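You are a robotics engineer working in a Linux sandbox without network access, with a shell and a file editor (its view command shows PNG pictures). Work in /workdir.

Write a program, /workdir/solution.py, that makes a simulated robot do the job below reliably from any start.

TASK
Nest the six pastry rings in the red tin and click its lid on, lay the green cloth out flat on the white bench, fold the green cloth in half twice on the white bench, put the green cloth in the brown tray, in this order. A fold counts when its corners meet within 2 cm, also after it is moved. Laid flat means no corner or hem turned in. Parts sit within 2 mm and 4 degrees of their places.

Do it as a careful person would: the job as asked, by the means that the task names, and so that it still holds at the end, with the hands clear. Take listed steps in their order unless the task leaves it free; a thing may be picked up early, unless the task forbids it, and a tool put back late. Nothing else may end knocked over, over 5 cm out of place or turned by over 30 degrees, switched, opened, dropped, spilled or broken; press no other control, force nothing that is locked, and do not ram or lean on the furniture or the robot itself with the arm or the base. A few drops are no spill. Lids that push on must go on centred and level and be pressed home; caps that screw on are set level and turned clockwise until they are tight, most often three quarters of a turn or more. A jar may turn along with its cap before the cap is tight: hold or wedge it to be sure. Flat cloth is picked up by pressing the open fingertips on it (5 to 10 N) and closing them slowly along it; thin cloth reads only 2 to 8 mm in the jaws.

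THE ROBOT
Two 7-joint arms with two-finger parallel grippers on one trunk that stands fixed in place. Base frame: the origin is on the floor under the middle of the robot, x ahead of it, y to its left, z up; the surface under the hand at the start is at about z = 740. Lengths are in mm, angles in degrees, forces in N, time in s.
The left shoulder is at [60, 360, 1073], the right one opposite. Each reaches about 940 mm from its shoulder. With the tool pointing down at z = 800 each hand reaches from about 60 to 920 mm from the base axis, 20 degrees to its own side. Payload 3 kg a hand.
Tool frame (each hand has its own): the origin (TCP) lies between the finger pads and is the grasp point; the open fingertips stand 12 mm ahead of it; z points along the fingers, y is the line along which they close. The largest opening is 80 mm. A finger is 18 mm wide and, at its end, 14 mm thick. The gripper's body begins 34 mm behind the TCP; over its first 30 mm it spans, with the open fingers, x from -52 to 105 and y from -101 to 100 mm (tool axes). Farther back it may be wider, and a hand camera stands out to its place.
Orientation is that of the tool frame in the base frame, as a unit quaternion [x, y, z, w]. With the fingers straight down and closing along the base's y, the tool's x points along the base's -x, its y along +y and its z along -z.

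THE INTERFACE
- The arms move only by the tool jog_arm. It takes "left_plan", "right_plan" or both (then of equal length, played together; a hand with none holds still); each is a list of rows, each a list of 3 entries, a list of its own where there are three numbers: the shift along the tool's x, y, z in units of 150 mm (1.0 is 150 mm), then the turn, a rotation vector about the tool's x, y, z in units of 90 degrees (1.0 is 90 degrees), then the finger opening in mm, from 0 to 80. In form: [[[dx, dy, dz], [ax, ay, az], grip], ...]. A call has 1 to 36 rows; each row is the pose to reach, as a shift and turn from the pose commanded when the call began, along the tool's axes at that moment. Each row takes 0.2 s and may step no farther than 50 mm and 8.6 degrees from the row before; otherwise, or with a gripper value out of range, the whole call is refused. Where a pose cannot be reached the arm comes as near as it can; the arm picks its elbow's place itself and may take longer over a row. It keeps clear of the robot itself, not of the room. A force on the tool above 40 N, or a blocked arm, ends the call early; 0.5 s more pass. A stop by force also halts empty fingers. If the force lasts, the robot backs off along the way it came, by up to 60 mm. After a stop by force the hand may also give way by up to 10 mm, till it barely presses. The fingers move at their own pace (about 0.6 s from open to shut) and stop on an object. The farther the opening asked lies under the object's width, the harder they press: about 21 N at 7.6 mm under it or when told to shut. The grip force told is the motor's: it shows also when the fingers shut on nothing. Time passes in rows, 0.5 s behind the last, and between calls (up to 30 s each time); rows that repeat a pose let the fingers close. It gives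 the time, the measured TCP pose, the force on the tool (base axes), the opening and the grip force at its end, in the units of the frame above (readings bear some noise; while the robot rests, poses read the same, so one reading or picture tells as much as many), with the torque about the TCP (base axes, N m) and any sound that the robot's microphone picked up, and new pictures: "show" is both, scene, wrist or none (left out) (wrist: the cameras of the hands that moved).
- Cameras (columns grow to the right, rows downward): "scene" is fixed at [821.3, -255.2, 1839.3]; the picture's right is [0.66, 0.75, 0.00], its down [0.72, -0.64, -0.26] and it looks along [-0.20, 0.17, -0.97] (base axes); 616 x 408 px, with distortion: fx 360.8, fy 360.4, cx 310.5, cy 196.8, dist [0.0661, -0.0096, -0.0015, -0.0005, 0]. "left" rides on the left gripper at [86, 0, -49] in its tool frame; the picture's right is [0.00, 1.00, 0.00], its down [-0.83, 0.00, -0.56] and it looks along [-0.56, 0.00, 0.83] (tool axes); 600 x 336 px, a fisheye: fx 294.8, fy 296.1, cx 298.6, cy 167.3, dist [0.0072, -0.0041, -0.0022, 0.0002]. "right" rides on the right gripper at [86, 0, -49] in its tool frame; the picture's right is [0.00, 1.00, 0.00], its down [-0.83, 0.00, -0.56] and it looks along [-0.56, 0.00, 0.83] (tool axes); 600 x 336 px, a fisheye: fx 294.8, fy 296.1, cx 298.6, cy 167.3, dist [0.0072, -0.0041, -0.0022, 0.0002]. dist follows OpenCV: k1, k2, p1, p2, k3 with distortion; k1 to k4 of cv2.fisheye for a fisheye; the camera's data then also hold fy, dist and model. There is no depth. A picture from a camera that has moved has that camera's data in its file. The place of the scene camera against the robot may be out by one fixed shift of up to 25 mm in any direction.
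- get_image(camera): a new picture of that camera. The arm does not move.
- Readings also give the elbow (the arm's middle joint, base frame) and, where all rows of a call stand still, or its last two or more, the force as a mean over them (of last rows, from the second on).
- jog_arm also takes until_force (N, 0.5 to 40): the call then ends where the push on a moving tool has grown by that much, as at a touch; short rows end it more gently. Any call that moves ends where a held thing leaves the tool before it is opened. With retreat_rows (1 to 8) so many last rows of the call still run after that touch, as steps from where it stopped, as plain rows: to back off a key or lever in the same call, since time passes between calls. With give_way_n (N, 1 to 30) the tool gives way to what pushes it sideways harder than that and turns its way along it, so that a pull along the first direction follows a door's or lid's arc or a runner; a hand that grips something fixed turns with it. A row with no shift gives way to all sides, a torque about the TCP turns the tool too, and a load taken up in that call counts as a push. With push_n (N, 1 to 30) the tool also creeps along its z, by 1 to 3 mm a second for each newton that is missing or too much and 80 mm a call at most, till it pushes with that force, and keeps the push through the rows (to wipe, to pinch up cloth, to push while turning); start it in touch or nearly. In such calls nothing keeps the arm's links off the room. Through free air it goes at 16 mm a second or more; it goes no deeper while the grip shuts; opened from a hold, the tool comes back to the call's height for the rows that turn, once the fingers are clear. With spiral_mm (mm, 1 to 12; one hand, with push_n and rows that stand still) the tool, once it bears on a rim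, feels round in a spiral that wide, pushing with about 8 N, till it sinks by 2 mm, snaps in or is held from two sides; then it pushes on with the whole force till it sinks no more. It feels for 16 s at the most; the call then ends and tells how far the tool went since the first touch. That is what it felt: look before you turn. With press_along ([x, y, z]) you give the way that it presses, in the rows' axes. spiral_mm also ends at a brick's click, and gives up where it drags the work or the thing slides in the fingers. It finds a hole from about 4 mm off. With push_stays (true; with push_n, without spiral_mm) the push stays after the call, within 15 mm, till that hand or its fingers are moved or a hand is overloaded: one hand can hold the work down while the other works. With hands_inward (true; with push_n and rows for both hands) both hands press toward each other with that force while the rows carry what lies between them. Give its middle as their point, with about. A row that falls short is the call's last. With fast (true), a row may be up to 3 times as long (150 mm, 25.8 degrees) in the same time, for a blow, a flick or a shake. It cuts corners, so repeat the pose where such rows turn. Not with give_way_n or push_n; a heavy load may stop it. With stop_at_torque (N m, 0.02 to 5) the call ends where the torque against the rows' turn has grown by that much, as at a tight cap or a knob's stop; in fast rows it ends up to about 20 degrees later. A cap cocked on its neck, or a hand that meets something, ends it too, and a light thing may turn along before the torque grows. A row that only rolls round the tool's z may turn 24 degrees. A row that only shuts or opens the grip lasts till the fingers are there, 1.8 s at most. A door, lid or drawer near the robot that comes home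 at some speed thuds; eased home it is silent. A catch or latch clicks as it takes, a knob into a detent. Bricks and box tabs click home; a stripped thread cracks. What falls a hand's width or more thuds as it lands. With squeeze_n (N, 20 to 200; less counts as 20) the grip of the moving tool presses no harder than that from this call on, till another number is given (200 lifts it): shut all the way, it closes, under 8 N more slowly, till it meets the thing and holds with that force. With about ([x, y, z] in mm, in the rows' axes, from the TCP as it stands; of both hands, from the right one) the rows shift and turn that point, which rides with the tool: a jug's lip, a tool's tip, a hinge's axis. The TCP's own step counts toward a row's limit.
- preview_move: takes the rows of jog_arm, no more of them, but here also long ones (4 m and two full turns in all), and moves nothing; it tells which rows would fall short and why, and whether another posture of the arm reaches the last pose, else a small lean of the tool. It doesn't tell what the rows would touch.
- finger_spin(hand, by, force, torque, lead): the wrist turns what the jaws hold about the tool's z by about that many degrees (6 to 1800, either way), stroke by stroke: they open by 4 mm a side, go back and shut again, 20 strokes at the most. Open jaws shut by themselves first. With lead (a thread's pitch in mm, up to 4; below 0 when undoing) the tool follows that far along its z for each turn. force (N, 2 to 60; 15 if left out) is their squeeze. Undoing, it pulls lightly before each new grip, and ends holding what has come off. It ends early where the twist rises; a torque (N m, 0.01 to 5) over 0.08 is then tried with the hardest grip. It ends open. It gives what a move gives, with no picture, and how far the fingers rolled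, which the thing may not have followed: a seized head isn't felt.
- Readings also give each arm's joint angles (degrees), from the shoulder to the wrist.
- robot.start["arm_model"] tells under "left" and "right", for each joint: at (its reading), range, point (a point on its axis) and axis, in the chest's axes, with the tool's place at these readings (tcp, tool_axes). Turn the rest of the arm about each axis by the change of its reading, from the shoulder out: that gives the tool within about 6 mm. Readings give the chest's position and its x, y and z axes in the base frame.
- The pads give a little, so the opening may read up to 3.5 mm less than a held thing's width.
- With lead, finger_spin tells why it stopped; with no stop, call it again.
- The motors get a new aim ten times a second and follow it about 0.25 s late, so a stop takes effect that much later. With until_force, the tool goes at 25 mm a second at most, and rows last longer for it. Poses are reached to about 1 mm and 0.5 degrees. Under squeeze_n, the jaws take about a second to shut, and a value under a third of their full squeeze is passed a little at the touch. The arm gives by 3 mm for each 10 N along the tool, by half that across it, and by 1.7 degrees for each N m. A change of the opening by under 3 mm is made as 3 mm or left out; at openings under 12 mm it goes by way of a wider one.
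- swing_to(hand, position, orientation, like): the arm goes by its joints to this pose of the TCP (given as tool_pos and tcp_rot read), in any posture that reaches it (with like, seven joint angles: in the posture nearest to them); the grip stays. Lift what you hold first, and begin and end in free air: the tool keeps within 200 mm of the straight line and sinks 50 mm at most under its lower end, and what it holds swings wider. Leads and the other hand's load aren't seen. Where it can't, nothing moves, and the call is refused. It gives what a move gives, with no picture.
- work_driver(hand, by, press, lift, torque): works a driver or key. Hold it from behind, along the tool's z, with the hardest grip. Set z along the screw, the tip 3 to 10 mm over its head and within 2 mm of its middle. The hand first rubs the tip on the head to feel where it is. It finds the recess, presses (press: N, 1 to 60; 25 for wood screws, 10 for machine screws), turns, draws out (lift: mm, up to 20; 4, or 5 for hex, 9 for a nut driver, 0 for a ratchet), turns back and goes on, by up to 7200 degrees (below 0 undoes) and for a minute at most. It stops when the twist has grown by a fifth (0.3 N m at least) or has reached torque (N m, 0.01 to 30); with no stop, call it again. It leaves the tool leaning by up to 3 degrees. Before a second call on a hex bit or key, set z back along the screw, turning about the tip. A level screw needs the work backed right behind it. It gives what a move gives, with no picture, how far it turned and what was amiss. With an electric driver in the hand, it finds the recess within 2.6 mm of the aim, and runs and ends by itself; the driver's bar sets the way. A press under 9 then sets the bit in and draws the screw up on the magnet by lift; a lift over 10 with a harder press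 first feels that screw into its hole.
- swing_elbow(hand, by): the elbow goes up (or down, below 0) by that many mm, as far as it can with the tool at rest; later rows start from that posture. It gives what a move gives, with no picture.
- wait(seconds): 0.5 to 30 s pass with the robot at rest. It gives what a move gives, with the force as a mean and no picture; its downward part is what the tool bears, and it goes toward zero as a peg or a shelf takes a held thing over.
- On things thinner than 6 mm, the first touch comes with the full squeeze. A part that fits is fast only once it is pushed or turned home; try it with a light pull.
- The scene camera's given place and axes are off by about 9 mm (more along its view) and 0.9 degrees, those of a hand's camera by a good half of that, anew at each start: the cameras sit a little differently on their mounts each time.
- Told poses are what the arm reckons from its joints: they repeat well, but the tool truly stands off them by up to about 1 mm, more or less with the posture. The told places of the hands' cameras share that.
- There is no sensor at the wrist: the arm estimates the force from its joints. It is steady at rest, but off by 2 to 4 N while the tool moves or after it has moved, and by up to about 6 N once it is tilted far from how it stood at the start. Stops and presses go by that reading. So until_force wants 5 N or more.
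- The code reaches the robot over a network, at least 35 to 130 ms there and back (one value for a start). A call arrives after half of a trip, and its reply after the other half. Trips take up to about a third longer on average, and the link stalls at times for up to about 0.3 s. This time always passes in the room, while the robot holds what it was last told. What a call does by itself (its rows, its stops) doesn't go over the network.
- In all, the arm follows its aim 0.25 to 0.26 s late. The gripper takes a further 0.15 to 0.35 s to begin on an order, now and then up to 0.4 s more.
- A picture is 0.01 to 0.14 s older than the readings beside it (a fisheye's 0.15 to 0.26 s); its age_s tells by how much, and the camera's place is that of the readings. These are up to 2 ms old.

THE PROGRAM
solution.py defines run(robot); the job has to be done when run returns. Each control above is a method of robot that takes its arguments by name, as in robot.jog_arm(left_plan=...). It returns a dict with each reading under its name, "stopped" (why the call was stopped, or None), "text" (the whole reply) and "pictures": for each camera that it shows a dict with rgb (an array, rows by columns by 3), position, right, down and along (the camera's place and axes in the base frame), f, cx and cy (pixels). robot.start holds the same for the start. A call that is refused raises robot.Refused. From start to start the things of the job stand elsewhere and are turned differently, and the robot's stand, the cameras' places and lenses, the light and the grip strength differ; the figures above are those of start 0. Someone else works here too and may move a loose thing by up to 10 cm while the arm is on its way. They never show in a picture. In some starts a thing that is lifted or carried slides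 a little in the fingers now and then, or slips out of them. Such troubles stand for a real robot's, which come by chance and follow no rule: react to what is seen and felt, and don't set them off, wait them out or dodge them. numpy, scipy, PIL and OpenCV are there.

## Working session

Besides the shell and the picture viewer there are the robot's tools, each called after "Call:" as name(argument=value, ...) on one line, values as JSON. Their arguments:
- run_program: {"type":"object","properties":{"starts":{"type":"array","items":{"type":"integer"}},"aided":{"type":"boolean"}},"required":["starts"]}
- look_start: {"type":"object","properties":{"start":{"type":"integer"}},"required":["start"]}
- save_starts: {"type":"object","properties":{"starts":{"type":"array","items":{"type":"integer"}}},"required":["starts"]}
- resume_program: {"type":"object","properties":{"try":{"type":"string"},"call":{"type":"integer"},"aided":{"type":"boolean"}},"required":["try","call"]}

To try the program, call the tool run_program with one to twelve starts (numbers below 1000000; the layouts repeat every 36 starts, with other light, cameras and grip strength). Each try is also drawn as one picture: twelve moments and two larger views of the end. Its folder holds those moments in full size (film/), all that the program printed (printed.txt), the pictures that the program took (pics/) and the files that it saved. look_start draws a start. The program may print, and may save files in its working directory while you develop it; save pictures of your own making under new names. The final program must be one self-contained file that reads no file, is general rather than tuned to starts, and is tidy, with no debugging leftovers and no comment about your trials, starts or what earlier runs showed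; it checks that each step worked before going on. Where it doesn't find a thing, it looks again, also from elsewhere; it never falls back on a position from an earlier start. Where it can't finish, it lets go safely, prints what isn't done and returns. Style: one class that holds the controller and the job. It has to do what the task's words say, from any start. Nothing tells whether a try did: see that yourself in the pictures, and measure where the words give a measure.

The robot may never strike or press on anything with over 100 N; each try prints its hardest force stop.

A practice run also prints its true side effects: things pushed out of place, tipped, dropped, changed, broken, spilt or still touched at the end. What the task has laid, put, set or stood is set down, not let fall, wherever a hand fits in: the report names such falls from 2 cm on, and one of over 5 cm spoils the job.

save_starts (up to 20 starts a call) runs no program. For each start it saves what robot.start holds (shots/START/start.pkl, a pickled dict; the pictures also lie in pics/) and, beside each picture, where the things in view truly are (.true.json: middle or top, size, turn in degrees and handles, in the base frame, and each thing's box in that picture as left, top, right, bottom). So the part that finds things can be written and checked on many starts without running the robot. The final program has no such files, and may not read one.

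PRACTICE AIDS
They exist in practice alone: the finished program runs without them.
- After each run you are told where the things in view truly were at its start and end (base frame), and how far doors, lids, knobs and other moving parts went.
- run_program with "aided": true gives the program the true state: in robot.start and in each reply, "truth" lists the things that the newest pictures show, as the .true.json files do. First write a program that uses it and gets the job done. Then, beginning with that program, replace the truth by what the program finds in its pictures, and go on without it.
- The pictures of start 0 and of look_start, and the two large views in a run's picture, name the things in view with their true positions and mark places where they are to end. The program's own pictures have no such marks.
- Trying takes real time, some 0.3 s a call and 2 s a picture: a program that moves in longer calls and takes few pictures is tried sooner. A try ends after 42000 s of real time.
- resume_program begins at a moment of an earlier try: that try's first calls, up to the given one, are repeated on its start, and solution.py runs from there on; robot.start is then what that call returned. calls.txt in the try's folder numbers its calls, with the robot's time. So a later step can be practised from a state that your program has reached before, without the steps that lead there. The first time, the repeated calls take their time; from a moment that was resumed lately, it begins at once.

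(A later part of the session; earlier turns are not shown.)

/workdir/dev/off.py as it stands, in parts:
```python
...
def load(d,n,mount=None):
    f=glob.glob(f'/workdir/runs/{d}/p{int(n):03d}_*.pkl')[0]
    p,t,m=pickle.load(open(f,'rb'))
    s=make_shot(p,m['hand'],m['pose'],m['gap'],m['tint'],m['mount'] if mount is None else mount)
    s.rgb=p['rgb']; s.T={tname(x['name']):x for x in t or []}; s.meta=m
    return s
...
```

```bash
cd /workdir && cat src/30_control.py src/50_room.py
```

```text
class Job:
    """The robot's controller and the job."""

    def __init__(self, robot):
        self.robot = robot
        self.state = robot.start
        chest = np.array(self.state["chest position"])
        self.shoulder = {h: chest + self.state["arm_model"][h]["point"][0] for h in HANDS}
        self.grip = {hand: 80.0 for hand in HANDS}
        self.mount = {hand: np.zeros(7) for hand in HANDS}
        self.tint = {}
        self.places = {}
        self.nested = []
        self.pile = np.zeros((0, 2))
        self.load = {hand: None for hand in HANDS}
        self.hold = np.zeros(3)
        self.off_centre = {hand: 0.0 for hand in HANDS}
        self.tin_bias = 0.0
        self.snapped = False
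        self.near_edge = self.left_edge = None
        self.work = self.cloth = self.tray = self.tray_home = None

    # ------------------------------------------------------------ arms

    def pose(self, hand):
        """The hand's pose, with its yaw unwound as far as the wrist is."""
        position = np.array(self.state[hand + "_tool_pos"], float)
        axes = Rotation.from_quat(self.state[hand + "_tcp_rot"]).as_matrix()
        yaw, tilt, roll = Rotation.from_matrix(axes @ DOWN).as_euler("ZYX", degrees=True)
        wound = self.bearing(hand, position) + SIDE[hand] * self.state[hand + "_joint angles"][6]
        return np.r_[position, wound + wrap(yaw - wound), tilt, roll]

    def gap(self, hand):
        return self.state[hand + "_finger_gap"]

    def bearing(self, hand, xy):
        return heading(xy[:2] - self.shoulder[hand][:2])

    def slack(self, hand, pose):
        """How far a pose lies within the arm's reach and the wrist's range; below 0, outside."""
        axis = tool_axes(pose)[:, 2]
        wrist = pose[:3] - 207 * axis - self.shoulder[hand]
        depth = wrist @ axis
        span = np.hypot(np.linalg.norm(wrist - depth * axis) - 88, depth)
        twist = SIDE[hand] * (pose[3] - self.bearing(hand, pose))
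        return min(712 - span, span - 245, 2 * (twist + 192), 2 * (102 - twist))

    def path_slack(self, hand, poses):
        return min(self.slack(hand, a + (b - a) * t) for a, b in zip(poses, poses[1:])
                   for t in np.linspace(0, 1, 9)[1:])

    def move(self, paths, speed=220.0, dwell=0, **options):
        """Takes hands through lists of poses together; tells whether they got there."""
        poses = {hand: [self.pose(hand)] for hand in paths}
        for goals in zip(*paths.values()):
            steps = [goal - poses[hand][-1] for hand, goal in zip(paths, goals)]
            count = int(np.ceil(max(max(np.linalg.norm(step[:3]) / min(0.2 * speed, 48),
                                        (np.linalg.norm(step[3:5]) + abs(step[5])) / 8, 1e-3)
                                    for step in steps)))
            for hand, step in zip(paths, steps):
                start = poses[hand][-1]
                poses[hand] += [start + step * (i + 1) / count for i in range(count)]
        poses = {hand: rows[1:] + rows[-1:] * dwell for hand, rows in poses.items()}
        for first in range(0, max(len(next(iter(poses.values()))) - 1, 1), 35):
            chunk = {hand: rows[first:first + 36] for hand, rows in poses.items()}
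            self.jog({hand: self.rows(hand, rows) for hand, rows in chunk.items()}, **options)
            if self.state["stopped"] or any(np.linalg.norm(self.pose(hand)[:3] - rows[-1][:3]) > 16
                                            for hand, rows in chunk.items()):
                return False
        return True

    def rows(self, hand, poses):
        here = self.pose(hand)
        axes = tool_axes(here)
        return [[((pose[:3] - here[:3]) @ axes / 150).tolist(),
                 (Rotation.from_matrix(axes.T @ tool_axes(pose)).as_rotvec(degrees=True) / 90).tolist(),
                 self.grip[hand]] for pose in poses]

    def jog(self, plans, **options):
        try:
            self.state = self.robot.jog_arm(**{h + "_plan": rows for h, rows in plans.items()}, **options)
        except self.robot.Refused as refusal:
            raise Failed(f"a move was refused: {refusal}") from refusal
        self.snapped |= any(line.startswith("heard") and ("snap" in line or "click" in line)
                            for line in self.state["text"].splitlines())

    def go(self, hand, *poses, **options):
        return self.move({hand: poses}, **options)

    def settle(self, hand, pose):
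        """Goes to a pose close by, as exactly as the arm can."""
        for _ in range(3):
            self.go(hand, pose, speed=120, dwell=1)
            if np.linalg.norm(self.pose(hand)[:2] - pose[:2]) < 0.4:
                break

    def fingers(self, hands, *openings, **options):
        """Takes the fingers through these openings while the hands stand still."""
        openings = [float(np.clip(opening, 0, 80)) for opening in openings]
        self.jog({hand: [[[0, 0, 0], [0, 0, 0], opening] for opening in openings] for hand in hands},
                 **options)
        self.grip.update({hand: openings[-1] for hand in hands})

    def route(self, hand, start, goal, z):
        """Poses that lead from start to goal at the height z or above, within reach."""
        ends = [raised(start, max(start[2], z)), raised(goal, max(goal[2], z))]
        routes = [ends]
        bearings = [self.bearing(hand, end) for end in ends]
        for radius in (560, 460, 660):
            easy = [np.r_[self.shoulder[hand][:2] + radius * direction(bearing), end[2:]]
                    for bearing, end in zip(bearings, ends)]
            routes.append([ends[0], *easy, ends[1]])
        return max(routes, key=lambda poses: min(self.path_slack(hand, poses), 0)) + [goal]

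    def travel(self, hand, goal, z=SAFE_Z, **options):
        poses = self.route(hand, self.pose(hand), goal, z)
        moving = [b for a, b in zip([self.pose(hand)] + poses, poses) if np.abs(b - a).max() > 1]
        return self.go(hand, *(moving or [goal]), **options)

    def park(self, hand):
        """Takes a hand out of the other's way."""
        rest = pose_at([400, SIDE[hand] * 470], 1060)
        if np.linalg.norm(self.pose(hand) - rest) > 10:
            self.travel(hand, rest)
            self.straighten(hand)

    def straighten(self, hand):
        """Brings the elbow back on top if it has wandered off."""
        joints = self.state[hand + "_joint angles"]
        if abs(joints[2]) > 45 or abs(joints[4]) > 60:
            pose = self.pose(hand)
            bearing = self.bearing(hand, pose)
            like = [-SIDE[hand] * bearing, 0, 0, 135, 0, 45, SIDE[hand] * (pose[3] - bearing)]
            try:
                self.state = self.robot.swing_to(
                    hand=hand, position=pose[:3].tolist(),
                    orientation=self.state[hand + "_tcp_rot"], like=[float(q) for q in like])
            except self.robot.Refused:
                pass

    # ------------------------------------------------------------ cameras

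    def shoot(self, hand):
        picture = self.robot.get_image(camera=hand)["pictures"][hand]
        if hand not in self.tint:
            self.tint[hand] = bench_tint(picture["rgb"])
        return make_shot(picture, hand, self.pose(hand), self.gap(hand), self.tint[hand], self.mount[hand])

    def look_from(self, hand, pose, z=SAFE_Z):
        self.travel(hand, pose, z, dwell=3)
        return self.shoot(hand)

    def view_pose(self, hand, xy, height, yaw=0.0):
        """A pose within reach from which the camera, about this high, has xy in mid view."""
        for tilt in (30, 20, 10, 0, -10):
            pose = pose_at(xy, BENCH_Z, yaw, tilt)
            axes = tool_axes(pose)
            ray = axes @ unit([-0.5, 0.0, 0.866])
            pose[:3] += ray * height / ray[2] - axes @ CAMERA
            if self.slack(hand, pose) > 15:
                return pose
        middle = self.shoulder[hand][:2] + 520 * direction(self.bearing(hand, pose))
        if np.linalg.norm(middle - xy) < 30:
            return pose_at(middle, 1000, 0, 20)
        return self.view_pose(hand, xy + 30 * unit(middle - xy), height, yaw)

    # ------------------------------------------------------------ making room

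    def slide_tin(self, xy):
        """Takes the closed tin by its knob and shifts it, barely off the bench, without turning it."""
        for _ in range(6):
            hand, foot = self.tin_hand(), self.seat("lid")
            if np.linalg.norm(foot[:2] - xy) < 12:
                return
            self.park(OTHER[hand])
            grasps = [pose_at(foot, foot[2] + hold_height("lid"), self.bearing(hand, foot) + SIDE[hand] * twist, tilt)
                      for tilt in TILTS for twist in sorted(range(-180, 91, 15), key=abs)]
            grasp = max(grasps, key=lambda pose: min(8, self.slack(hand, self.close_view(hand, pose)), self.path_slack(
                hand, [shifted(pose, 50 * UP), pose, np.r_[xy, pose[2:]], np.r_[xy, pose[2] + 50, pose[3:]]])))
            self.grip[hand] = KNOB + 16
            fits = detect_round(self.look_from(hand, self.close_view(hand, grasp)), "lid", foot[2])
            if not fits:
                self.places["lid"] = self.places["tin"]
                self.find_again("lid")
            self.places["tin"] = np.r_[(fits[0].foot if fits else self.places["lid"])[:2], BENCH_Z]
            if fits and np.linalg.norm(fits[0].foot - foot) < 12:
                grasp[:2] = fits[0].foot[:2]
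                self.shift_tin(hand, grasp, xy)
        raise Failed("the tin could not be shifted")

    def shift_tin(self, hand, grasp, xy):
        self.go(hand, shifted(grasp, 45 * UP), shifted(grasp, 20 * UP), speed=150)
        try:
            self.grasp(hand, "lid", grasp, self.seat("lid"))
        except Failed:
            return self.release(hand)
        start = shifted(self.pose(hand), 2 * UP)
        goal = np.r_[xy, start[2:]]
        ease = np.r_[unit(goal - start)[:2], 0.0] * min(6, np.linalg.norm(goal - start) / 8)
        if self.go(hand, start, shifted(start, ease), shifted(start, 3 * ease), shifted(goal, -3 * ease),
                   shifted(goal, -ease), goal, speed=100):
            self.go(hand, shifted(goal, -5 * UP), until_force=6)
        self.places["tin"] = np.r_[self.pose(hand)[:2], BENCH_Z]
        return self.release(hand)

    def find_tray(self):
        """Looks for the tray, first where it was last seen."""
        spots = [(x, y) for y in (-420, -200) for x in (560, 420, 700)]
        self.grip[RIGHT] = 80.0
        for xy in ([] if self.tray is None else [self.tray.middle]) + spots:
            for _ in range(2):
                tray = detect_tray(self.look_from(RIGHT, self.view_pose(RIGHT, np.array(xy, float), 440)))
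                if tray is None:
                    break
                if np.linalg.norm(tray.middle - xy) < 70:
                    self.tray = tray
                    return
                xy = tray.middle
        raise Failed("the tray is not found")

    def slide_tray(self, xy, axis):
        """Takes the tray by its left rim and slides it to a place, with its long sides at this heading."""
        self.park(LEFT)
        for _ in range(5):
            self.find_tray()
            way, turn = xy - self.tray.middle, axis - self.tray.axis
            if np.linalg.norm(way) < 15 and abs(turn) < 7:
                return
            path = []
            for share in (0.0, 0.03, 0.1, 0.3, 0.5, 0.7, 0.9, 0.97, 1.0):
                yaw = self.tray.axis + share * turn
                rim = self.tray.middle + share * way + (TRAY[1] / 2 - 1) * across(direction(yaw))
                path.append(pose_at(rim, TRAY_RIM_Z + 1, yaw))
            self.grip[RIGHT] = 30.0
            self.travel(RIGHT, shifted(path[0], 24 * UP), z=830, dwell=2)
            if self.go(RIGHT, path[0], until_force=6):
                self.fingers([RIGHT], 0, 0)
                if self.gap(RIGHT) > LEAST_GAP and self.go(RIGHT, *path[1:], speed=100):
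                    self.tray.middle = xy
                self.fingers([RIGHT], 20, 20)
            self.go(RIGHT, shifted(self.pose(RIGHT), 50 * UP), speed=150)
        raise Failed("the tray could not be slid")

    def make_room(self):
        """Chooses where on the bench to work on the cloth, and takes the tin out of the way."""
        self.park(LEFT)
        self.find_tray()
        self.tray_home = (self.tray.middle, self.tray.axis)
        self.work = np.array([max(self.near_edge + 190, 600), max(self.tray.corners[:, 1].max() + 345, 20)])
        self.cloth = self.work
        aside = np.array([730, self.left_edge - 80])
        if self.places["tin"][1] < aside[1] - 30 or self.places["tin"][0] < aside[0] - 100:
            self.slide_tin(aside)
```

```bash
cd /workdir && cat src/60_cloth.py src/70_fold.py
```

```text
    # ------------------------------------------------------------ seeing the cloth

    def cloth_outline(self, shots):
        """The cloth's outline in some pictures, and the points at which their view cuts it off."""
        mask, seen = colour_map(shots, "cloth")
        mask[:, int(to_cells([0, self.left_edge - 15])[0]):] = 0
        points = border(mask)
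        if points is None:
            return None, []
        clear = cv2.erode(seen.astype(np.uint8), disc(9)).astype(np.float32)
        return points, points[sample(clear, to_cells(points)) < 0.5]

    def see_cloth(self, height=450.0):
        """The whole outline of the cloth as it lies, with the hands off it."""
        spots = [self.cloth] + [self.work + [dx, dy] for dy in (0, -350, 300) for dx in (-100, 150)]
        for xy in spots:
            shots = []
            for _ in range(4):
                hand = RIGHT if xy[1] < 130 else LEFT
                self.park(OTHER[hand])
                self.grip[hand] = 80.0
                shots.append(self.look_from(hand, self.view_pose(hand, xy, height)))
                points, cut = self.cloth_outline(shots)
                if points is None:
                    break
                self.cloth = points.mean(axis=0)
                if not len(cut) or len(shots) == 4:
                    return points
                xy = (self.cloth + nearest(cut, cut.mean(axis=0))) / 2
        raise Failed("the cloth is not found")

    def is_free(self, xy):
        """Whether fingers can press here: on the bench, clear of the tin and of the tray's rim."""
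        return (xy[0] > self.near_edge + 10 and abs(depth_in(self.tray.corners, xy)) > 28
                and np.linalg.norm(xy - self.places["tin"][:2]) > 90)

    # ------------------------------------------------------------ handling the cloth

    def lean(self, hand, pose):
        """This pose, leaning no more than the arm's reach calls for."""
        pivot = across(direction(self.bearing(hand, pose)))
        poses = [turned(pose, pivot, -angle) for angle in (0, 8, 16, 24, 32, 40, -10, -20)]
        return max((pose for pose in poses if pose is poses[0] or underside(pose) > BENCH_Z + 14),
                   key=lambda pose: min(self.slack(hand, pose), 18))

    def pinch_pose(self, hand, xy, yaw):
        """A pose within reach that has both fingertips on the bench, either side of a line along the yaw."""
        middle = self.bearing(hand, xy) - SIDE[hand] * 45
        yaw = middle + wrap(yaw - middle)
        return max((pose_at(xy, PRESS_Z, yaw, tilt) for tilt in (0, 8, -8, 16, -15, 24)),
                   key=lambda pose: min(self.slack(hand, pose), self.slack(hand, raised(pose, 840)), 10))

    def corner_pose(self, hand, corner):
        return self.pinch_pose(hand, corner.tip + CORNER_DEPTH * corner.inward, heading(corner.inward))

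    def pair_poses(self, pair):
        poses = {}
        for hand in HANDS:
            xy = np.array(pair[:2]) + SIDE[hand] * pair.span / 2 * direction(pair.line)
            pose = pose_at(xy, pair.z, pair.line - 90 - SIDE[hand] * pair.toe, -pair.splay)
            poses[hand] = turned(pose, direction(pair.line), pair.pitch)
        return poses

    def as_held(self, like):
        """A pair like this one, but placed where the hands are."""
        left, right = self.pose(LEFT)[:3], self.pose(RIGHT)[:3]
        return Pair(*(left + right) / 2, heading(left - right), np.linalg.norm((left - right)[:2]), *like[5:])

    def rub(self, hands, opening, toward=None, push=7.5):
        """Presses the fingertips on the cloth and takes them slowly along it to an opening.

        Given a level direction, the hands follow so that the fingers on that side stay where they are.
        """
        def plan(hand):
            now = min(self.gap(hand), 80)
            gaps = [self.grip[hand]] * 3 + [*np.linspace(now, opening, count), opening, opening]
            way = np.r_[(0, 0) if toward is None else toward, 0] @ tool_axes(self.pose(hand)) / 300
            return [[(way * (max(now, 4) - max(before, 4))).tolist(), [0, 0, 0], float(gap)]
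                    for before, gap in zip([now] * 4 + gaps[3:], gaps)]

        for _ in range(4):
            count = 2 + int(max(abs(self.gap(hand) - opening) for hand in hands) / (9 if toward is None else 4))
            self.jog({hand: plan(hand) for hand in hands}, push_n=push)
            if not self.state["stopped"]:
                break
            self.grip.update({hand: min(self.gap(hand), 80) for hand in hands})
        self.grip.update({hand: opening for hand in hands})

    def touch_down(self, poses):
        """From above these poses, sets the open fingertips on the cloth."""
        def descend(height, **options):
            return self.move({hand: [raised(pose, PRESS_Z + height)] for hand, pose in poses.items()}, **options)

        if not descend(34, speed=150, dwell=2):
            raise Failed("the hands did not get to the cloth")
        if descend(12, until_force=8):
            descend(-4, speed=10, until_force=5)

    def pinch(self, poses):
        self.touch_down(poses)
        self.rub(poses, 0.0)
        if not all(LEAST_GAP < self.gap(hand) < 25 for hand in poses):
            self.move({hand: [shifted(self.pose(hand), 6 * UP)] for hand in poses}, speed=40)
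            self.fingers(poses, 20, 40, 40)
            self.lift_hands(poses)
            raise Failed("a pinch missed the cloth")

    def pinch_with(self, hand, pose, clear=830.0):
        self.grip[hand] = PINCH_OPENING
        self.travel(hand, raised(pose, clear), z=clear)
        self.pinch({hand: pose})

    def hover(self, poses, points, opening=PINCH_OPENING):
        """Takes both hands above these poses, checks that the cloth still has this outline, and gives their pictures."""
        apart = 70 * unit((poses[LEFT] - poses[RIGHT])[:2])
        for hand in sorted(HANDS, key=lambda hand: SIDE[hand] * self.pose(hand)[1]):
            self.grip[hand] = opening
            self.travel(hand, self.lean(hand, raised(shifted(poses[hand], SIDE[hand] * apart), 880)))
        self.move({hand: [raised(pose, 840)] for hand, pose in poses.items()}, dwell=2)
        shots = {hand: self.shoot(hand) for hand in HANDS}
        if any(has_moved(shot, points) for shot in shots.values()):
            raise Failed("the cloth has been moved")
        return shots

    def pinch_with_both(self, poses, points):
        self.hover(poses, points)
        self.pinch(poses)

    def lift_hands(self, hands, by=70.0):
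        self.move({hand: [self.lean(hand, shifted(self.pose(hand), by * UP))] for hand in hands}, speed=120)

    def check_hold(self, hands, arrived=True):
        if min(self.gap(hand) for hand in hands) < LEAST_GAP:
            raise Failed("the cloth slipped")
        if not arrived:
            raise Failed("the hands were held up")

    def move_pair(self, *pairs, **options):
        """Takes both hands through some pairs of poses; tells whether they got there."""
        stations = [self.as_held(pairs[0])]
        for pair in pairs:
            count = 1 + int(abs(pair.line - stations[-1].line) / 12)
            stations += [Pair(*row) for row in np.linspace(stations[-1], pair, count + 1)[1:]]
        poses = [self.pair_poses(station) for station in stations[1:]]
        return self.move({hand: [self.lean(hand, pose[hand]) for pose in poses] for hand in HANDS}, **options)

    def carry_cloth(self, *pairs, stops=False, **options):
        self.check_hold(HANDS, self.move_pair(*pairs, **options) or stops)

    def stretch(self, pair, slack=25.0):
        """Goes to a pair's place and pulls the cloth taut, up to its span; gives the span then."""
        self.carry_cloth(pair._replace(span=min(self.as_held(pair).span, pair.span) - slack), dwell=2)
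        self.carry_cloth(pair, speed=60, until_force=6, stops=True)
        return self.as_held(pair).span

    def lay(self, end, way, hang, run_up=95.0, floor=BENCH_Z):
        """Lays down what hangs this far from both hands, which go forward (1) or back (-1) to the end."""
        def before(distance, height, pitch=0.0):
            x, y = np.array(end[:2]) - way * distance * direction(end.line - 90)
            return end._replace(x=x, y=y, z=floor + height, pitch=pitch)

        self.carry_cloth(before(hang + run_up, hang + 45), speed=180, dwell=4)
        self.carry_cloth(before(hang + run_up, hang + run_up / 4), before(hang - 55, hang - 42),
                         before(30, 45, end.pitch), before(0, TIP + 10, end.pitch), speed=120, dwell=1)
        self.cloth = np.array(before(hang / 2, 0)[:2])

    def smooth_corners(self):
        """Lets go of two corners with the fingertips on them, and strokes them outward."""
        poses = {hand: shifted(self.pinch_pose(hand, self.pose(hand)[:2], self.pose(hand)[3]), UP) for hand in HANDS}
        self.move({hand: [shifted(pose, 6 * UP), pose] for hand, pose in poses.items()}, speed=20)
        self.fingers(HANDS, 16, 32, 48, 48)
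        self.move({hand: [shifted(pose, -14 * direction(pose[3]))] for hand, pose in poses.items()}, speed=30)
        self.lift_hands(HANDS)

    def sweep_off(self, end, way, by):
        """Lets go of a held edge; the trailing fingers lay it over as the hands go on."""
        self.fingers(HANDS, 14, 26, 26)
        onward = np.r_[way * by * direction(end.line - 90), 4.0]
        self.move({hand: [shifted(self.pose(hand), onward)] for hand in HANDS}, speed=60)
        self.lift_hands(HANDS)
        aside = 50 * direction(end.line)
        self.move({hand: [self.lean(hand, shifted(self.pose(hand), SIDE[hand] * aside))] for hand in HANDS})

    def put_down(self):
        """Lowers whatever cloth the hands hold onto the work place, and frees them."""
        hands = [hand for hand in HANDS if self.grip[hand] < 5 and self.gap(hand) > LEAST_GAP]
        empty = [hand for hand in HANDS if hand not in hands]
        if empty:
            self.fingers(empty, 40)
        if len(hands) == 1:
            self.park(empty[0])
        if hands:
            poses = {hand: self.pose(hand) for hand in hands}
            shift = self.work - np.mean([pose[:2] for pose in poses.values()], axis=0)
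            top = max(900, *(pose[2] for pose in poses.values()))
            self.move({hand: [self.lean(hand, pose_at(pose[:2] + by, z, pose[3]))
                              for by, z in ((0, top), (shift, top), (shift, 790))] for hand, pose in poses.items()})
            self.fingers(hands, 40, 40)
            self.cloth = self.work
        low = [hand for hand in HANDS if self.pose(hand)[2] < SAFE_Z]
        if low:
            self.lift_hands(low, 90)

    # ------------------------------------------------------------ spreading the cloth

    def trail(self, hand, length):
        """Hangs the cloth from a hand and lays its lower end out on the bench; gives where that should be."""
        side, middle = SIDE[hand], np.array([min(self.work[0], 580), np.clip(self.work[1], -35, 35)])

        def at(offset, height):
            return self.lean(hand, pose_at(middle + [0, side * offset], BENCH_Z + height, -side * 80))

        here = self.pose(hand)
        self.check_hold([hand], self.go(hand, self.lean(hand, raised(here, max(here[2], 860))),
                                        at(-150, length + 20), dwell=4))
        self.check_hold([hand], self.go(hand, at(20, length - 130), at(0.93 * length - 150, 0.31 * length)))
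        return middle - [0, side * 70]

    def take_tail(self, hand):
        """The other hand trails the cloth; this one pinches its free end, which is a corner."""
        length, away = DIAGONAL, np.array([0.0, SIDE[hand]])
        for _ in range(3):
            self.park(hand)
            expected = self.trail(OTHER[hand], length)
            self.grip[hand] = 80.0
            points = self.cloth_outline([self.look_from(hand, self.view_pose(hand, expected, 330))])[0]
            short = 300 if points is None else expected @ away - (points @ away).max()
            if short < 150:
                break
            length -= 0.7 * short
        else:
            raise Failed("the end of the cloth is not found")
        tip = points[np.argmax(points @ away)]
        ends = [corner for corner in find_corners(points) if (tip - corner.tip) @ away < 25
                and corner.inward @ away < -0.3] or [SimpleNamespace(tip=tip, inward=-away, flaw=0)]
        self.pinch_with(hand, self.corner_pose(hand, min(ends, key=lambda corner: corner.flaw - corner.tip @ away / 2)))

    def take_anywhere(self, points, attempt):
        """Pinches the cloth at what looks most like a corner, later elsewhere; gives the hand."""
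        middle = points.mean(axis=0)
        corners = sorted(find_corners(points), key=lambda corner: 4 * corner.flaw - np.linalg.norm(corner.tip - middle))
        spots = [(corner.tip + CORNER_DEPTH * corner.inward, heading(corner.inward)) for corner in corners[:3]]
        spots += [(xy, 0.0) for xy in (middle, *(points[::40] + middle) / 2) if depth_in(points, xy) > 20]
        options = []
        for xy, yaw in spots:
            hand = RIGHT if xy[1] < 40 else LEFT
            pose = max((self.pinch_pose(hand, xy, yaw + turn) for turn in (0, 180)),
                       key=lambda pose: min(self.slack(hand, pose), 40))
            if self.is_free(xy) and self.slack(hand, pose) > 5:
                options.append((hand, pose))
        if not options:
            raise Failed("the cloth is out of reach")
        hand, pose = options[attempt % len(options)]
        self.park(OTHER[hand])
        self.pinch_with(hand, pose, clear=860)
        return hand

    def lay_by_diagonal(self, hand):
        """From any hold, finds two opposite corners and lays the cloth down folded between them."""
        end = Pair(self.work[0] - 150, self.work[1], 0.0, 90.0, DIAGONAL)
        for turn in range(4):
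            hand = OTHER[hand]
            self.take_tail(hand)
            if turn:
                span = self.stretch(end._replace(x=self.work[0] + 100, z=BENCH_Z + 350))
                if span > DIAGONAL - 55:
                    self.lay(end._replace(span=span - 10), -1, 295)
                    return self.smooth_corners()
            pose = self.pose(OTHER[hand])
            beside = self.pose(hand)[:2] - [0, SIDE[hand] * 300]
            self.go(OTHER[hand], self.lean(OTHER[hand], pose_at(beside, self.pose(hand)[2] + 90, pose[3])))
            self.fingers([OTHER[hand]], 20, 40, 40)
            self.lift_hands([OTHER[hand]])
        raise Failed("the cloth is tangled")

    def choose_edge(self, points):
        """The long edge with the cleanest corners that no other layer lies across, or None."""
        edges = [edge for edge in long_edges(points) if edge.clean.flaw < 14 and all(
            self.is_free(pose[:2]) and self.slack(hand, pose) > 3
            for hand, pose in ((hand, self.corner_pose(hand, edge.corners[hand])) for hand in HANDS))]
        open_edges = [edge for edge in edges if edge.overhang < 30 or edge.seam is None]
        if open_edges and area(points) > 0.6 * LENGTH * BREADTH:
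            return min(open_edges, key=lambda edge: edge.flaw)
        edges = sorted((edge for edge in edges if edge.seam is not None), key=lambda edge: edge.flaw)[:2]
        if not edges or area(points) < 0.4 * LENGTH * BREADTH:
            return None
        spot = np.mean([edge.seam + 30 * edge.along for edge in edges], axis=0)
        hand = RIGHT if spot[1] < 60 else LEFT
        self.park(OTHER[hand])
        shots = [self.look_from(hand, self.view_pose(hand, spot, 170, yaw)) for yaw in (0, -SIDE[hand] * 165)]
        for edge in edges:
            edge.contrast = sum(seam_contrast(shot, edge.seam, edge.along) for shot in shots)
        edge = max(edges, key=lambda edge: edge.contrast)
        return edge if len(edges) > 1 or edge.contrast > 0.08 or edge.overhang < 70 else None

    def lay_by_edge(self, edge, points):
        """Hangs the cloth from the corners of a long edge and lays it out, the same side up."""
        self.pinch_with_both({hand: self.corner_pose(hand, edge.corners[hand]) for hand in HANDS}, points)
        self.lift_hands(HANDS, 90)
        inset, hang = CORNER_DEPTH / np.sqrt(2), BREADTH - 42
        end = Pair(self.work[0] + edge.way * (BREADTH / 2 - inset), self.work[1], 0.0, 90.0, LENGTH, 90 + 45 * edge.way)
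        span = self.stretch(end._replace(x=self.work[0] - edge.way * 100, z=BENCH_Z + hang + 60))
        self.lay(end._replace(span=span - 6), edge.way, hang)
        self.smooth_corners()

    def spread(self):
        """Works on the cloth until it lies flat; gives its outline."""
        in_a_row = misses = 0
        for _ in range(20):
            points = self.see_cloth()
            if lies_flat(points) and abs(fit_rectangle(points).axis) > 65:
                return points
            try:
                edge = self.choose_edge(points) if in_a_row < 5 else None
                in_a_row = 0 if edge is None else in_a_row + 1
                if edge is None:
                    self.lay_by_diagonal(self.take_anywhere(points, misses))
                else:
                    self.lay_by_edge(edge, points)
            except Failed:
                misses += 1
                self.put_down()
        raise Failed("the cloth does not come to lie flat")

    # ------------------------------------------------------------ folding and stowing the cloth

    def side_poses(self, pair):
        return {hand: self.pinch_pose(hand, pose[:2], pose[3]) for hand, pose in self.pair_poses(pair).items()}

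    def aim_at_sides(self, pair, points, depths, opening=PINCH_OPENING):
        """From close above, puts a pair right so that each hand is this far inside its edge of the cloth."""
        poses, places = self.side_poses(pair), []
        shots = self.hover(poses, points, opening)
        for hand, depth in zip(HANDS, depths):
            inward = -SIDE[hand] * direction(pair.line)
            places.append(hem_near(shots[hand], poses[hand][:2] - depth * inward, inward) + depth * inward)
        return pair_between(*places, pair.line)

    def fold_first(self, points):
        """Lifts the flat cloth by its short middle line, so that it hangs in half, and lays it down so.

        The lower layer is left a margin to be taken by, and the cloth is laid aslant for the arms' sake.
        """
        grasp, hang, line = middle_pair(points, 0.0, (HEM_DEPTH, HEM_DEPTH)), LENGTH / 2 - 5, 60.0
        grasp = ahead(grasp, -(MARGIN + 6) / 2, PRESS_Z)
        self.pinch_with_both(self.side_poses(grasp), points)
        hanging = grasp._replace(z=BENCH_Z + hang + 40)
        self.carry_cloth(hanging, speed=120)
        span = self.stretch(hanging._replace(span=BREADTH - 20), slack=0)
        crease = [max(self.near_edge + 222, 600), 100] + (LENGTH / 4 - 12) * direction(line - 90)
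        end = Pair(*crease, 0.0, line, span - 2, pitch=20)
        self.lay(end, 1, hang)
        self.sweep_off(end, 1, 35)

    def fold_second(self, points):
        """Lifts the halved cloth by the middles of its margin and its crease, and lays it down with the ridge upright."""
        depths, hang = (MARGIN - 2 - FINGER / 2, 6.0), BREADTH / 2 - 5
        grasp = self.aim_at_sides(ahead(middle_pair(points, 150.0, depths), -3, PRESS_Z), points, depths)
        self.pinch(self.side_poses(grasp))
        grasp = grasp._replace(span=grasp.span + 2)
        self.carry_cloth(grasp._replace(z=PRESS_Z + 50), speed=80)
        self.carry_cloth(grasp._replace(z=BENCH_Z + hang + 40), speed=120, dwell=3)
        crease = [max(self.near_edge + 200, 600), 150] + 75 * direction(30)
        end = Pair(*crease, PRESS_Z + 7, 120.0, grasp.span)
        self.lay(end, 1, hang, run_up=60)
        self.let_go(end)
        return end

    def let_go(self, end):
        """Sets down the edge that both hands hold, and takes them away."""
        self.carry_cloth(end, speed=40, dwell=1)
        self.fingers(HANDS, 12, 20, 20)
        self.lift_hands(HANDS)
        aside = 50 * direction(end.line)
        self.move({hand: [self.lean(hand, shifted(self.pose(hand), SIDE[hand] * aside))] for hand in HANDS})

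    def stow(self, grasp, points):
        """Takes the folded cloth again by the ridge where it was let go, and lays it in the tray."""
        hang = BREADTH / 2 - 5
        self.hover(self.pair_poses(grasp), points, 34.0)
        self.move_pair(grasp._replace(z=PRESS_Z + 34), speed=150, dwell=2)
        self.move_pair(grasp, speed=40, dwell=1)
        self.fingers(HANDS, 26, 18, 10, 0, 0, 0)
        self.carry_cloth(ahead(grasp, -20, PRESS_Z + 50), speed=80)
        self.carry_cloth(ahead(grasp, -100, TRAY_RIM_Z + hang + 30), speed=120, dwell=3)
        end = ahead(Pair(*self.tray.middle, 0.0, self.tray.axis + 180, grasp.span), 85, TRAY_FLOOR_Z + TIP + 7)
        self.lay(end, 1, hang, run_up=22, floor=TRAY_FLOOR_Z)
        self.sweep_off(end, 1, 22)
```

```bash
cd /workdir && cat dev/dev.py dev/cd.py dev/c4.py dev/c5.py build.sh mv.py mz.py
```

```text
import pickle, time, traceback
np.set_printoptions(precision=1, suppress=True, linewidth=220)
def log(*a):
    with open('log.txt','a') as f: print(*a,file=f)
def tname(n): return n.replace(' pastry ring','').replace('red tin lid','lid').replace('red tin','tin').replace('green cloth','cloth')
class Dev(Job):
    n=0
    def __init__(s,robot):
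        super().__init__(robot); s.T={}; s.see(robot.start); s.t0=time.time()
    def see(s,r):
        for t in r.get('truth') or []: s.T[tname(t['name'])]=t
    def log(s,*a): log(f"[{s.state['clock']:.0f}s p{s.n}]",*a)
    def jog(s,plans,**o):
        super().jog(plans,**o)
        for l in s.state['text'].split('\n'):
            if not l.startswith(('left_','right_','chest','clock','left joints allow','right joints allow','stops so far')) and 'as much as was asked' not in l: s.log('  !',l[:200])
    def shoot(s,hand):
        real=s.robot.get_image; box={}
        class P:
            def get_image(_,camera):
                box['r']=real(camera=camera); return box['r']
        rob=s.robot; s.robot=P()
        try: shot=super().shoot(hand)
        finally: s.robot=rob
        s.n+=1; s.see(box['r']); shot.n=s.n
        pickle.dump((box['r']['pictures'][hand],box['r'].get('truth'),dict(hand=hand,pose=shot.pose,gap=s.gap(hand),tint=s.tint[hand],mount=s.mount[hand])),open(f'p{s.n:03d}_{hand}.pkl','wb'))
        return shot
    def scene(s):
        r=s.robot.get_image(camera='scene'); s.n+=1; s.see(r)
        pickle.dump((r['pictures']['scene'],r.get('truth'),{}),open(f'p{s.n:03d}_scene.pkl','wb'))
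def traced(name,show=lambda s,a,r:''):
    f=getattr(Job,name)
    def g(s,*a,**k):
        try: r=f(s,*a,**k)
        except Failed as e:
            s.log(name,'FAILED',e); raise
        s.log(name,*[x for x in a if isinstance(x,str)],show(s,a,r)); return r
    setattr(Dev,name,g)
def guarded(s,f):
    try: f()
    except Failed as e: s.log('FAILED',e); print('FAILED',e)
    except Exception: s.log(traceback.format_exc()); print(traceback.format_exc()[-400:])
    s.log('END real',int(time.time()-s.t0))
def own(s):
    c=s.T.get('cloth')
    if not c: return ''
    o=np.array(c['own_corners']); d=np.linalg.norm(o[:,None]-o,axis=2); n=np.sort(d,axis=1)
    return f"own {[[int(round(v)) for v in p] for p in o]} nn {n[:,1].max():.0f} all {d.max():.0f} open {c['lies_open']} top {c['top_z']:.0f}".replace(', ',',')
def mapimg(s,shot,points=None):
    rgb=pickle.load(open(f'p{shot.n:03d}_{shot.hand}.pkl','rb'))[0]['rgb']
    im=map_of(shot,np.ascontiguousarray(rgb[...,::-1]))
    if points is not None:
        for c in find_corners(points): cv2.circle(im,tuple(int(v) for v in to_cells(c.tip)),4,(0,255,255),1)
    for p in (s.T.get('cloth') or {}).get('own_corners',[]): cv2.drawMarker(im,tuple(int(v) for v in to_cells(p)),(0,0,255),cv2.MARKER_CROSS,5,1)
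    cv2.imwrite(f'm{shot.n:03d}.jpg',im[:400,130:650][::-1,::-1])
_shoot=Dev.shoot
def shoot(s,hand):
    s.last=_shoot(s,hand); return s.last
Dev.shoot=shoot
def rs(r): return f"mid {r.middle} ax {r.axis:.0f} L {r.lengths} B {r.breadths} rough {r.rough:.0f} blunt {r.blunt:.0f}"
def see_show(s,a,r):
    r=r[0]
    mapimg(s,s.last,r)
    if r is None: return 'none'
    return f"area {area(r)/1e3:.0f} "+' '.join(f"({c.tip[0]:.0f},{c.tip[1]:.0f} a{c.angle:.0f} b{c.blunt:.0f})" for c in find_corners(r))+'\n      '+rs(fit_rectangle(r))+'\n      '+own(s)
traced('cloth_outline',see_show)
def G(s): return f"gaps {s.gap(LEFT)} {s.gap(RIGHT)}"
def F(s,h): return np.array(s.state[h+'_contact_force'])
_jog=Dev.jog
def jog(s,plans,**o):
    _jog(s,plans,**o)
    if 'push_n' in o and 'press_along' not in o and list(plans.values())[0][-1][2]==0: s.log('pinch',*[f"{x} {s.pose(x)} Fz {F(s,x)[2]:.0f} gap {s.gap(x)}" for x in plans])
Dev.jog=jog
traced('stretch',lambda s,a,r:f"{r:.0f} {G(s)} F {F(s,LEFT)} {F(s,RIGHT)}")
traced('trail',lambda s,a,r:f"{a[1]:.0f} gap {s.gap(a[0])}")
traced('lay',lambda s,a,r:f"{G(s)} {s.pose(LEFT)} {s.pose(RIGHT)}")
traced('slide_tin',lambda s,a,r:f"{s.places['tin']}")
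traced('find_tray',lambda s,a,r:rs(s.tray)+f" true {s.T.get('brown tray',{}).get('centre')}")
traced('make_room',lambda s,a,r:f"work {s.work} near {s.near_edge:.0f} left {s.left_edge:.0f}")
traced('choose_edge',lambda s,a,r:'none' if r is None else f"{r.corners[LEFT].tip} {r.corners[RIGHT].tip} way {r.way} flaw {r.flaw:.0f} over {r.overhang:.0f}")
for _n in ('put_down','lay_by_diagonal','lay_by_edge','take_anywhere','fold_first','fold_second','stow','slide_tray','spread'): traced(_n)
_seam=seam_contrast
def seam_contrast(shot,start,along):
    r=_seam(shot,start,along); log(f'   seam p{shot.n} {start} {heading(along):.0f} {r:.3f}'); return r
MOUNTS={27:([4.58,-3.06,6.69,.52,-.66,.04,.32],[-2.85,-2.75,8.06,-.21,.23,-.01,.33]),11:([.93,1.96,-12.39,-.07,.4,-.62,.09],[4.05,3.38,.16,-.43,.86,.04,.12])}
def resumed(robot,st=None,mount=None):
    s=Dev(robot); s.scene()
    s.mount={h:np.array(m,float) for h,m in zip(HANDS,mount or MOUNTS[st])}
    for h in HANDS: s.grip[h]=80. if s.gap(h)>12 else 0.
    b=s.T['white bench']['top']; s.near_edge=b[0]-340; s.left_edge=b[1]+610
    t=s.T.get('tin') or s.T['lid']; s.places={'tin':np.r_[t['centre'][:2],BENCH_Z]}; s.places['lid']=s.places['tin']; s.nested=[*RINGS,'lid']
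    c=np.array(s.T['brown tray']['centre'][:2] if 'brown tray' in s.T else s.T['shift tray']['top'][:2]); s.tray_home=(np.array([b[0]-140,b[1]-400.]),0.)
    s.tray=SimpleNamespace(middle=c,axis=0.,corners=c+np.array([[-160,-125],[160,-125],[160,125],[-160,125.]]))
    s.work=np.array([max(s.near_edge+190,600),max(b[1]+70,20)],float); s.cloth=np.array(s.T['cloth']['centre'][:2])
    return s
_carry=Job.move_pair
def move_pair(s,*a,**k):
    r=_carry(s,*a,**k)
    if getattr(s,'verbose',0): s.scene(); s.log('  carry',np.array(a[-1][:5]),G(s),own(s),J(s))
    return r
Job.move_pair=move_pair
def J(s): return ' '.join(str([int(q) for q in s.state[h+'_joint angles']]).replace(' ','') for h in HANDS)
_hn=hem_near
def hem_near(shot,xy,inward):
    r=_hn(shot,xy,inward); d,sh,li=hem_profile(shot,r,inward); k=(d>2)&(d<28)
    log(f'   hem p{shot.n} {shot.hand} off {(r-xy)@inward:.1f} light',' '.join(f'{100*(v-np.median(li[k])):.0f}' for v in li[k][::2])); return r
def rel(s,line):
    o=oc(s); f=direction(line-90); l=direction(line); d=np.linalg.norm(o[:,None]-o,axis=2)
    return f"(v,u,z) {[[round((q-o[0])[:2]@f),round((q-o[0])[:2]@l),round(q[2])] for q in o]} nn {np.sort(d,axis=1)[:,1].max():.0f} all {d.max():.0f}".replace(', ',',')
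def side_views(s,xy,yaws,hand=LEFT):
    s.grip[hand]=80.
    for yaw in yaws:
        p=pose_at(np.array(xy)-25*direction(yaw),795,yaw); s.look_from(hand,p,z=800)
def oc(s): s.scene(); return np.array(s.T['cloth']['own_corners'])
def exp(s):
    pts=s.spread(); s.log('MARK flat',own(s)); s.scene()
    s.fold_first(pts)
    pts=s.see_cloth(); s.log('MARK fold1',rel(s,150))
    s.verbose=1
    g=s.fold_second(pts); s.verbose=0
    pts=s.see_cloth(); s.log('MARK fold2',rel(s,120))
    s.slide_tray(np.array([max(s.near_edge+130,540),-215.]),-60.)
    pts=s.see_cloth(); s.verbose=1
    s.stow(g,pts); s.verbose=0; s.log('MARK stowed',rel(s,120))
    s.see_cloth()
def run(robot):
    s=resumed(robot,27); guarded(s,lambda:exp(s))
def trial(s,ids,inw,depth,op,h=LEFT,smooth=True,force=7.5):
    o=oc(s)[ids,:2]; tip=o[0]; l=across(inw)
    def rep(tag,pic=False):
        o=oc(s)[ids]; p=s.pose(h)
        log(f'  {tag} gap {s.gap(h)} z {p[2]:.1f}',f'p{s.shoot(h).n}' if pic else '','low/top (in,lat,z)',[[round((q[:2]-tip)@inw),round((q[:2]-tip)@l),round(q[2])] for q in o])
    log('TRIAL',ids,'depth',depth,'op',op); rep('before')
    a=s.pinch_pose(h,tip+depth*inw,heading(inw)); s.grip[h]=op
    s.travel(h,raised(a,790),z=800,dwell=1); s.touch_down({h:a}); s.rub([h],0.,push=force); rep('closed')
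    p=s.pose(h); s.go(h,shifted(p,np.r_[10*inw,50]),shifted(p,np.r_[50*inw,120]),speed=100,dwell=3); rep('lifted',1)
    s.go(h,shifted(p,np.r_[10*inw,50]),shifted(p,np.r_[0,0,6]),speed=100); s.go(h,shifted(p,np.r_[0,0,1]),speed=20,dwell=1); rep('down')
    s.fingers([h],16,32,48,48)
    s.go(h,shifted(s.pose(h),45*UP),dwell=1); rep('free')
def exp(s):
    s.park(RIGHT); inw=direction(59+180+45)
    trial(s,[0,3],inw,34,50.)
    trial(s,[0,3],inw,36,56.)
    trial(s,[0,3],inw,34,46.)
def run(robot):
    s=resumed(robot,27); guarded(s,lambda:exp(s))
#!/bin/bash
cd /workdir
if [ -n "$1" ]; then cat src/[1-8]*.py dev/dev.py "$@" > solution.py; else cat src/*.py > solution.py; fi
python3 -m py_compile solution.py && date
import sys,glob,cv2,pickle,numpy as np
from mont import mont
# mv.py RUN cols items : N = picture, mN = map
d=sorted(glob.glob(f'runs/{sys.argv[1]}*'))[-1]; ims=[]
for n in sys.argv[3:]:
    dd=d
    if ':' in n: dd,n=n.split(':'); dd=sorted(glob.glob(f'runs/*{dd}'))[-1]
    if n[0]=='m': im=cv2.imread(f'{dd}/m{int(n[1:]):03d}.jpg')[30:340,20:520]
    else:
        f=glob.glob(f'{dd}/p{int(n):03d}_*.pkl')[0]; im=np.ascontiguousarray(pickle.load(open(f,'rb'))[0]['rgb'][...,::-1])
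        im=cv2.resize(im[10:345,120:560],(407,310)) if 'scene' in f else cv2.resize(im,(500,280),interpolation=cv2.INTER_AREA)
    im=np.ascontiguousarray(im); cv2.putText(im,n,(3,14),0,.5,(0,255,255),1); ims.append(im)
cv2.imwrite('view/a.png',mont(ims,int(sys.argv[2])))
import sys,glob,cv2,pickle,numpy as np
from mont import mont
# mz.py RUN cols items : zoom on fingers (item RUN:N for another run)
ims=[]
for n in sys.argv[3:]:
    r,k=n.split(':') if ':' in n else (sys.argv[1],n)
    d=sorted(glob.glob(f'runs/{r}*'))[-1]
    f=glob.glob(f'{d}/p{int(k):03d}_*.pkl')[0]; im=np.ascontiguousarray(pickle.load(open(f,'rb'))[0]['rgb'][...,::-1])
    im=im[206:336,235:385].astype(float); g=im[...,1][im[...,1]>im[...,2]*1.25]
    im=np.clip(im*(170/np.percentile(g if len(g)>50 else im,95)),0,255).astype(np.uint8)
    im=cv2.resize(im,None,fx=2.4,fy=2.4,interpolation=cv2.INTER_CUBIC); cv2.putText(im,n,(3,14),0,.5,(0,255,255),1); ims.append(im)
cv2.imwrite('view/a.png',mont(ims,int(sys.argv[2])))
```

```bash
cd /workdir
grep -v '  !' runs/056_start27/log.txt | cut -c1-260 | head -40; python3 -c "
import json,glob
f=glob.glob('shots/27/*scene*.true.json')+glob.glob('shots/27/pics/*scene*.true.json')
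for t in json.load(open(f[0])):
    if 'cloth' in t['name']: print(t)
"
```

```text
[617s p2] cloth_outline area 165 (448,-200 a90 b3) (789,-200 a82 b5) (788,272 a82 b6) (448,298 a89 b1)
      mid [618.2  42.2] ax -90 L [472.1 498. ] B [341.3 340.9] rough 15 blunt 5
      own [[790,-192,747],[449,-197,746],[447,299,743],[789,278,742]] nn 343 all 599 open 0.94 top 755
[617s p2] choose_edge [447.8 297.8] [ 448.  -200.2] way -1.0 flaw 8 over 15
[636s p4] pinch left [469.8 269.2 755.1 -50.8  -0.3   0.1] Fz 1 gap 2.2 right [ 470.8 -172.8  754.1   49.    -0.3   -0.2] Fz 3 gap 2.2
[642s p4] stretch 439 gaps 2.2 2.2 F [ 0.  -4.1 -1.5] [1.  3.6 1. ]
[650s p4] lay gaps 2.2 2.2 [450.1 276.6 761.5 -44.9   0.1   0.1] [ 450.4 -154.9  760.2   44.9   -0.2    0.2]
[656s p4] lay_by_edge 
[661s p5] cloth_outline area 170 (418,-188 a88 b4) (763,-192 a97 b3) (768,300 a85 b3) (415,297 a95 b0)
      mid [590.8  54.4] ax 90 L [492.1 484.7] B [352.7 345.2] rough 9 blunt 3
      own [[766,-188,743],[418,-185,745],[413,298,746],[766,301,744]] nn 353 all 601 open 0.97 top 751
[661s p5] choose_edge [414.9 297.1] [ 417.7 -187.6] way -1.0 flaw 9 over 1
[678s p7] pinch left [439.3 273.6 754.6 -43.6  -0.3   0.1] Fz 6 gap 2.2 right [ 442.9 -163.6  753.9   42.3   -0.1    0.1] Fz 8 gap 2.2
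[683s p7] stretch 437 gaps 2.2 2.2 F [-1.1 -2.   2. ] [1.7 2.8 0.4]
[691s p7] lay gaps 2.2 2.2 [448.3 273.1 762.4 -44.8  -0.1   0. ] [ 451.3 -155.9  760.    45.    -0.3    0. ]
[698s p7] lay_by_edge 
[703s p8] cloth_outline area 172 (412,-182 a95 b2) (760,-190 a92 b4) (770,300 a83 b4) (418,304 a98 b2)
      mid [590.   58.1] ax 89 L [490.5 486.5] B [352.7 348.7] rough 6 blunt 4
      own [[762,-187,743],[411,-181,750],[416,306,746],[769,301,744]] nn 353 all 602 open 0.98 top 750
[703s p8] spread 
[703s p8] MARK flat own [[762,-187,743],[411,-181,750],[416,306,746],[769,301,744]] nn 353 all 602 open 0.98 top 750
[723s p11] pinch left [ 749.8   64.5  755.  -181.     0.7    0.1] Fz 8 gap 2.6 right [434.1  70.7 754.1  -1.   -0.1   0.1] Fz 7 gap 2.4
[729s p11] stretch 325 gaps 2.6 2.4 F [-4.3  0.2 -0.3] [5.  0.7 0.3]
[738s p11] lay gaps 2.6 2.2 [ 779.2  183.1  763.  -119.3    4.5   -4.4] [616.9 -96.  761.3  60.2   0.1  20.2]
[748s p11] fold_first 
[756s p12] cloth_outline area 91 (627,-115 a93 b6) (808,187 a86 b2) (595,316 a92 b3) (415,16 a125 b0)
      mid [608.1  98. ] ax 59 L [351.3 367.1] B [249. 254.] rough 11 blunt 14
      own [[594,316,743],[411,12,741],[423,-10,746],[597,301,746]] nn 26 all 368 open 0.51 top 757
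[756s p13] MARK fold1 (v,u,z) [[0,0,743],[-355,6,741],[-368,-15,746],[-11,-10,746]] nn 26 all 368
   hem p14 left off 0.3 light -2 -2 -1 -1 -0 -0 0 0 0 1 1 -0 -2 -3 -4 -5 -6 -5 2 6 7 8 8 8 9 9
   hem p15 right off 11.8 light -40 -42 -46 -48 -33 -2 21 33 36 32 24 16 10 7 4 2 1 0 -0 -1 -1 -1 -1 -1 -0 0
[775s p15] pinch left [495.3 158.  754.6 -29.8  -0.1   0.1] Fz 7 gap 2.2 right [697.3  45.4 754.7 150.6   0.3   0.1] Fz 8 gap 2.6
[777s p16]   carry [595.9 101.6 802.  150.4 233.7] gaps 2.2 2.6 own [[587,289,743],[426,45,741],[441,20,743],[591,270,746]] nn 29 all 306 open 0.43 top 805 [4,21,17,140,-17,20,7] [12,62,29,68,-31,57,-103]
[780s p17]   carry [595.9 101.6 950.  150.4 233.7] gaps 2.2 2.6 own [[514,154,762],[492,167,789],[525,118,773],[535,152,775]] nn 37 all 61 open 0.07 top 957 [0,-1,25,139,0,41,-5] [11,50,33,67,-27,69,-106]
[782s p18]   carry [465.8  72.5 955.  120.  233.7] gaps 2.2 2.6 own [[432,166,767],[414,185,793],[417,125,778],[449,152,781]] nn 42 all 62 open 0.08 top 961 [6,-17,22,155,9,40,-38] [-1,15,38,121,-13,47,-75]
[786s p19]   carry [665.  187.5 762.  120.  233.7] gaps 2.2 2.6 own [[471,184,741],[476,218,741],[481,160,746],[497,173,741]] nn 34 all 58 open 0.26 top 776 [-3,33,9,124,-13,22,-43] [18,66,21,67,-31,34,-70]
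[786s p19] lay gaps 2.2 2.6 [607.2 287.6 762.9 -60.    0.1   0.1] [722.6  87.6 762.8 120.2  -1.4 -16. ]
[788s p20]   carry [665.  187.5 759.  120.  233.7] gaps 2.2 2.6 own [[471,183,741],[476,218,741],[482,159,746],[497,173,741]] nn 35 all 60 open 0.26 top 773 [-3,33,9,124,-13,22,-43] [19,67,21,67,-31,34,-70]
[792s p20] fold_second 
[800s p21] cloth_outline area 46 (476,177 a131 b3) (632,-13 a107 b3) (746,72 a102 b4) (619,296 a86 b3) (488,222 a135 b3)Traceback (most recent call last):
  File "<string>", line 5, in <module>
    if 'cloth' in t['name']: print(t)
                  ~^^^^^^^^
TypeError: string indices must be integers, not 'str'
```

```bash
cd /workdir && cat dev/p1.py; ls runs | tail -40 | tr '\n' ' '; grep -l preview runs/02[78]*/solution.py; sed -n '/^def exp/,$p;/^def prev/,/^def exp/p' runs/028*/solution.py | head -50
```

```text
def prev(s,pairs):
    P=[s.pair_poses(p) for p in pairs]
    t=s.robot.preview_move(**{h+'_plan':s.rows(h,[p[h] for p in P]) for h in HANDS})['text']
    return '.' if 'short' not in t else ('C' if 'other arm' in t else 'S' if 'stretched' in t else '?')
def exp(s):
    s.move({h:[pose_at([550,SIDE[h]*300],1000,-SIDE[h]*45)] for h in HANDS})
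    for line,x,y,z in ((150,540,-30,756),(150,610,-30,756),(135,560,0,756),(90,450,0,765),(90,330,0,1100),(90,620,0,880)):
        for toe,splay in ((45,0),(45,12),(55,0),(55,12),(90,0)):
            o=''
            for span in (220,200,190,180,170,160,150):
                g=Pair(x,y,z,line,span,toe,splay)
                o+=prev(s,[g._replace(line=90,span=350,z=max(z,850)),g._replace(line=(90+line)/2,span=300,z=max(z,850)),g._replace(span=260),g])
            log(line,x,z,'toe',toe,'splay',splay,o)
def run(robot):
    s=Dev(robot); guarded(s,lambda:exp(s))
018_start27 019_start27 020_start27 021_start27 022_start27 023_start27 024_start27 025_start27 026_start27 027_start27 028_start27 029_start27 030_start27 031_start27 032_start27 033_start27 034_start27 035_start27 036_start27 037_start27 038_start27 039_start27 040_start27 041_start27 042_start27 043_start27 044_start27 045_start27 046_start27 047_start27 048_start27 049_start27 050_start27 051_start27 052_start27 053_start27 054_start27 055_start27 056_start27 057_start27 runs/027_start27/solution.py
runs/028_start27/solution.py
def prev(s,pairs):
    return s.robot.preview_move(**{h+'_plan':s.rows(h,[p[h] for p in pairs]) for h in HANDS})
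def pr(mid,z,line,span,far=0,near=0):
    P=pair(mid,z,line,span)
    f=LEFT if line<90 else RIGHT
    P[f][4]=far; P[OTHER[f]][4]=near
    return P
def exp(s):
def exp(s):
    s.move({h:[pose_at([550,SIDE[h]*300],1000,-SIDE[h]*45)] for h in HANDS})
    for line in (20,30,40,150,140):
        for far,near in ((0,0),(0,-10),(0,-18),(-8,-18)):
          out=[]
          for x in (560,620,680):
            for y in (0,70,140):
              o=''
              for z in (756,840):
                mid=[x,y]; span=143
                t=prev(s,[pr(mid,z,90,350),pr(mid,z,(90+line)/2,260,far,near),pr(mid,z,line,200,far,near),pr(mid,z,line,span,far,near)])['text']
                o+='.' if 'short' not in t else ('C' if 'other arm' in t else 'S' if 'stretched' in t else '?')
              out.append(o)
            out.append('|')
          log(line,far,near,' '.join(out))
def run(robot):
    s=Dev(robot); guarded(s,lambda:exp(s))
```

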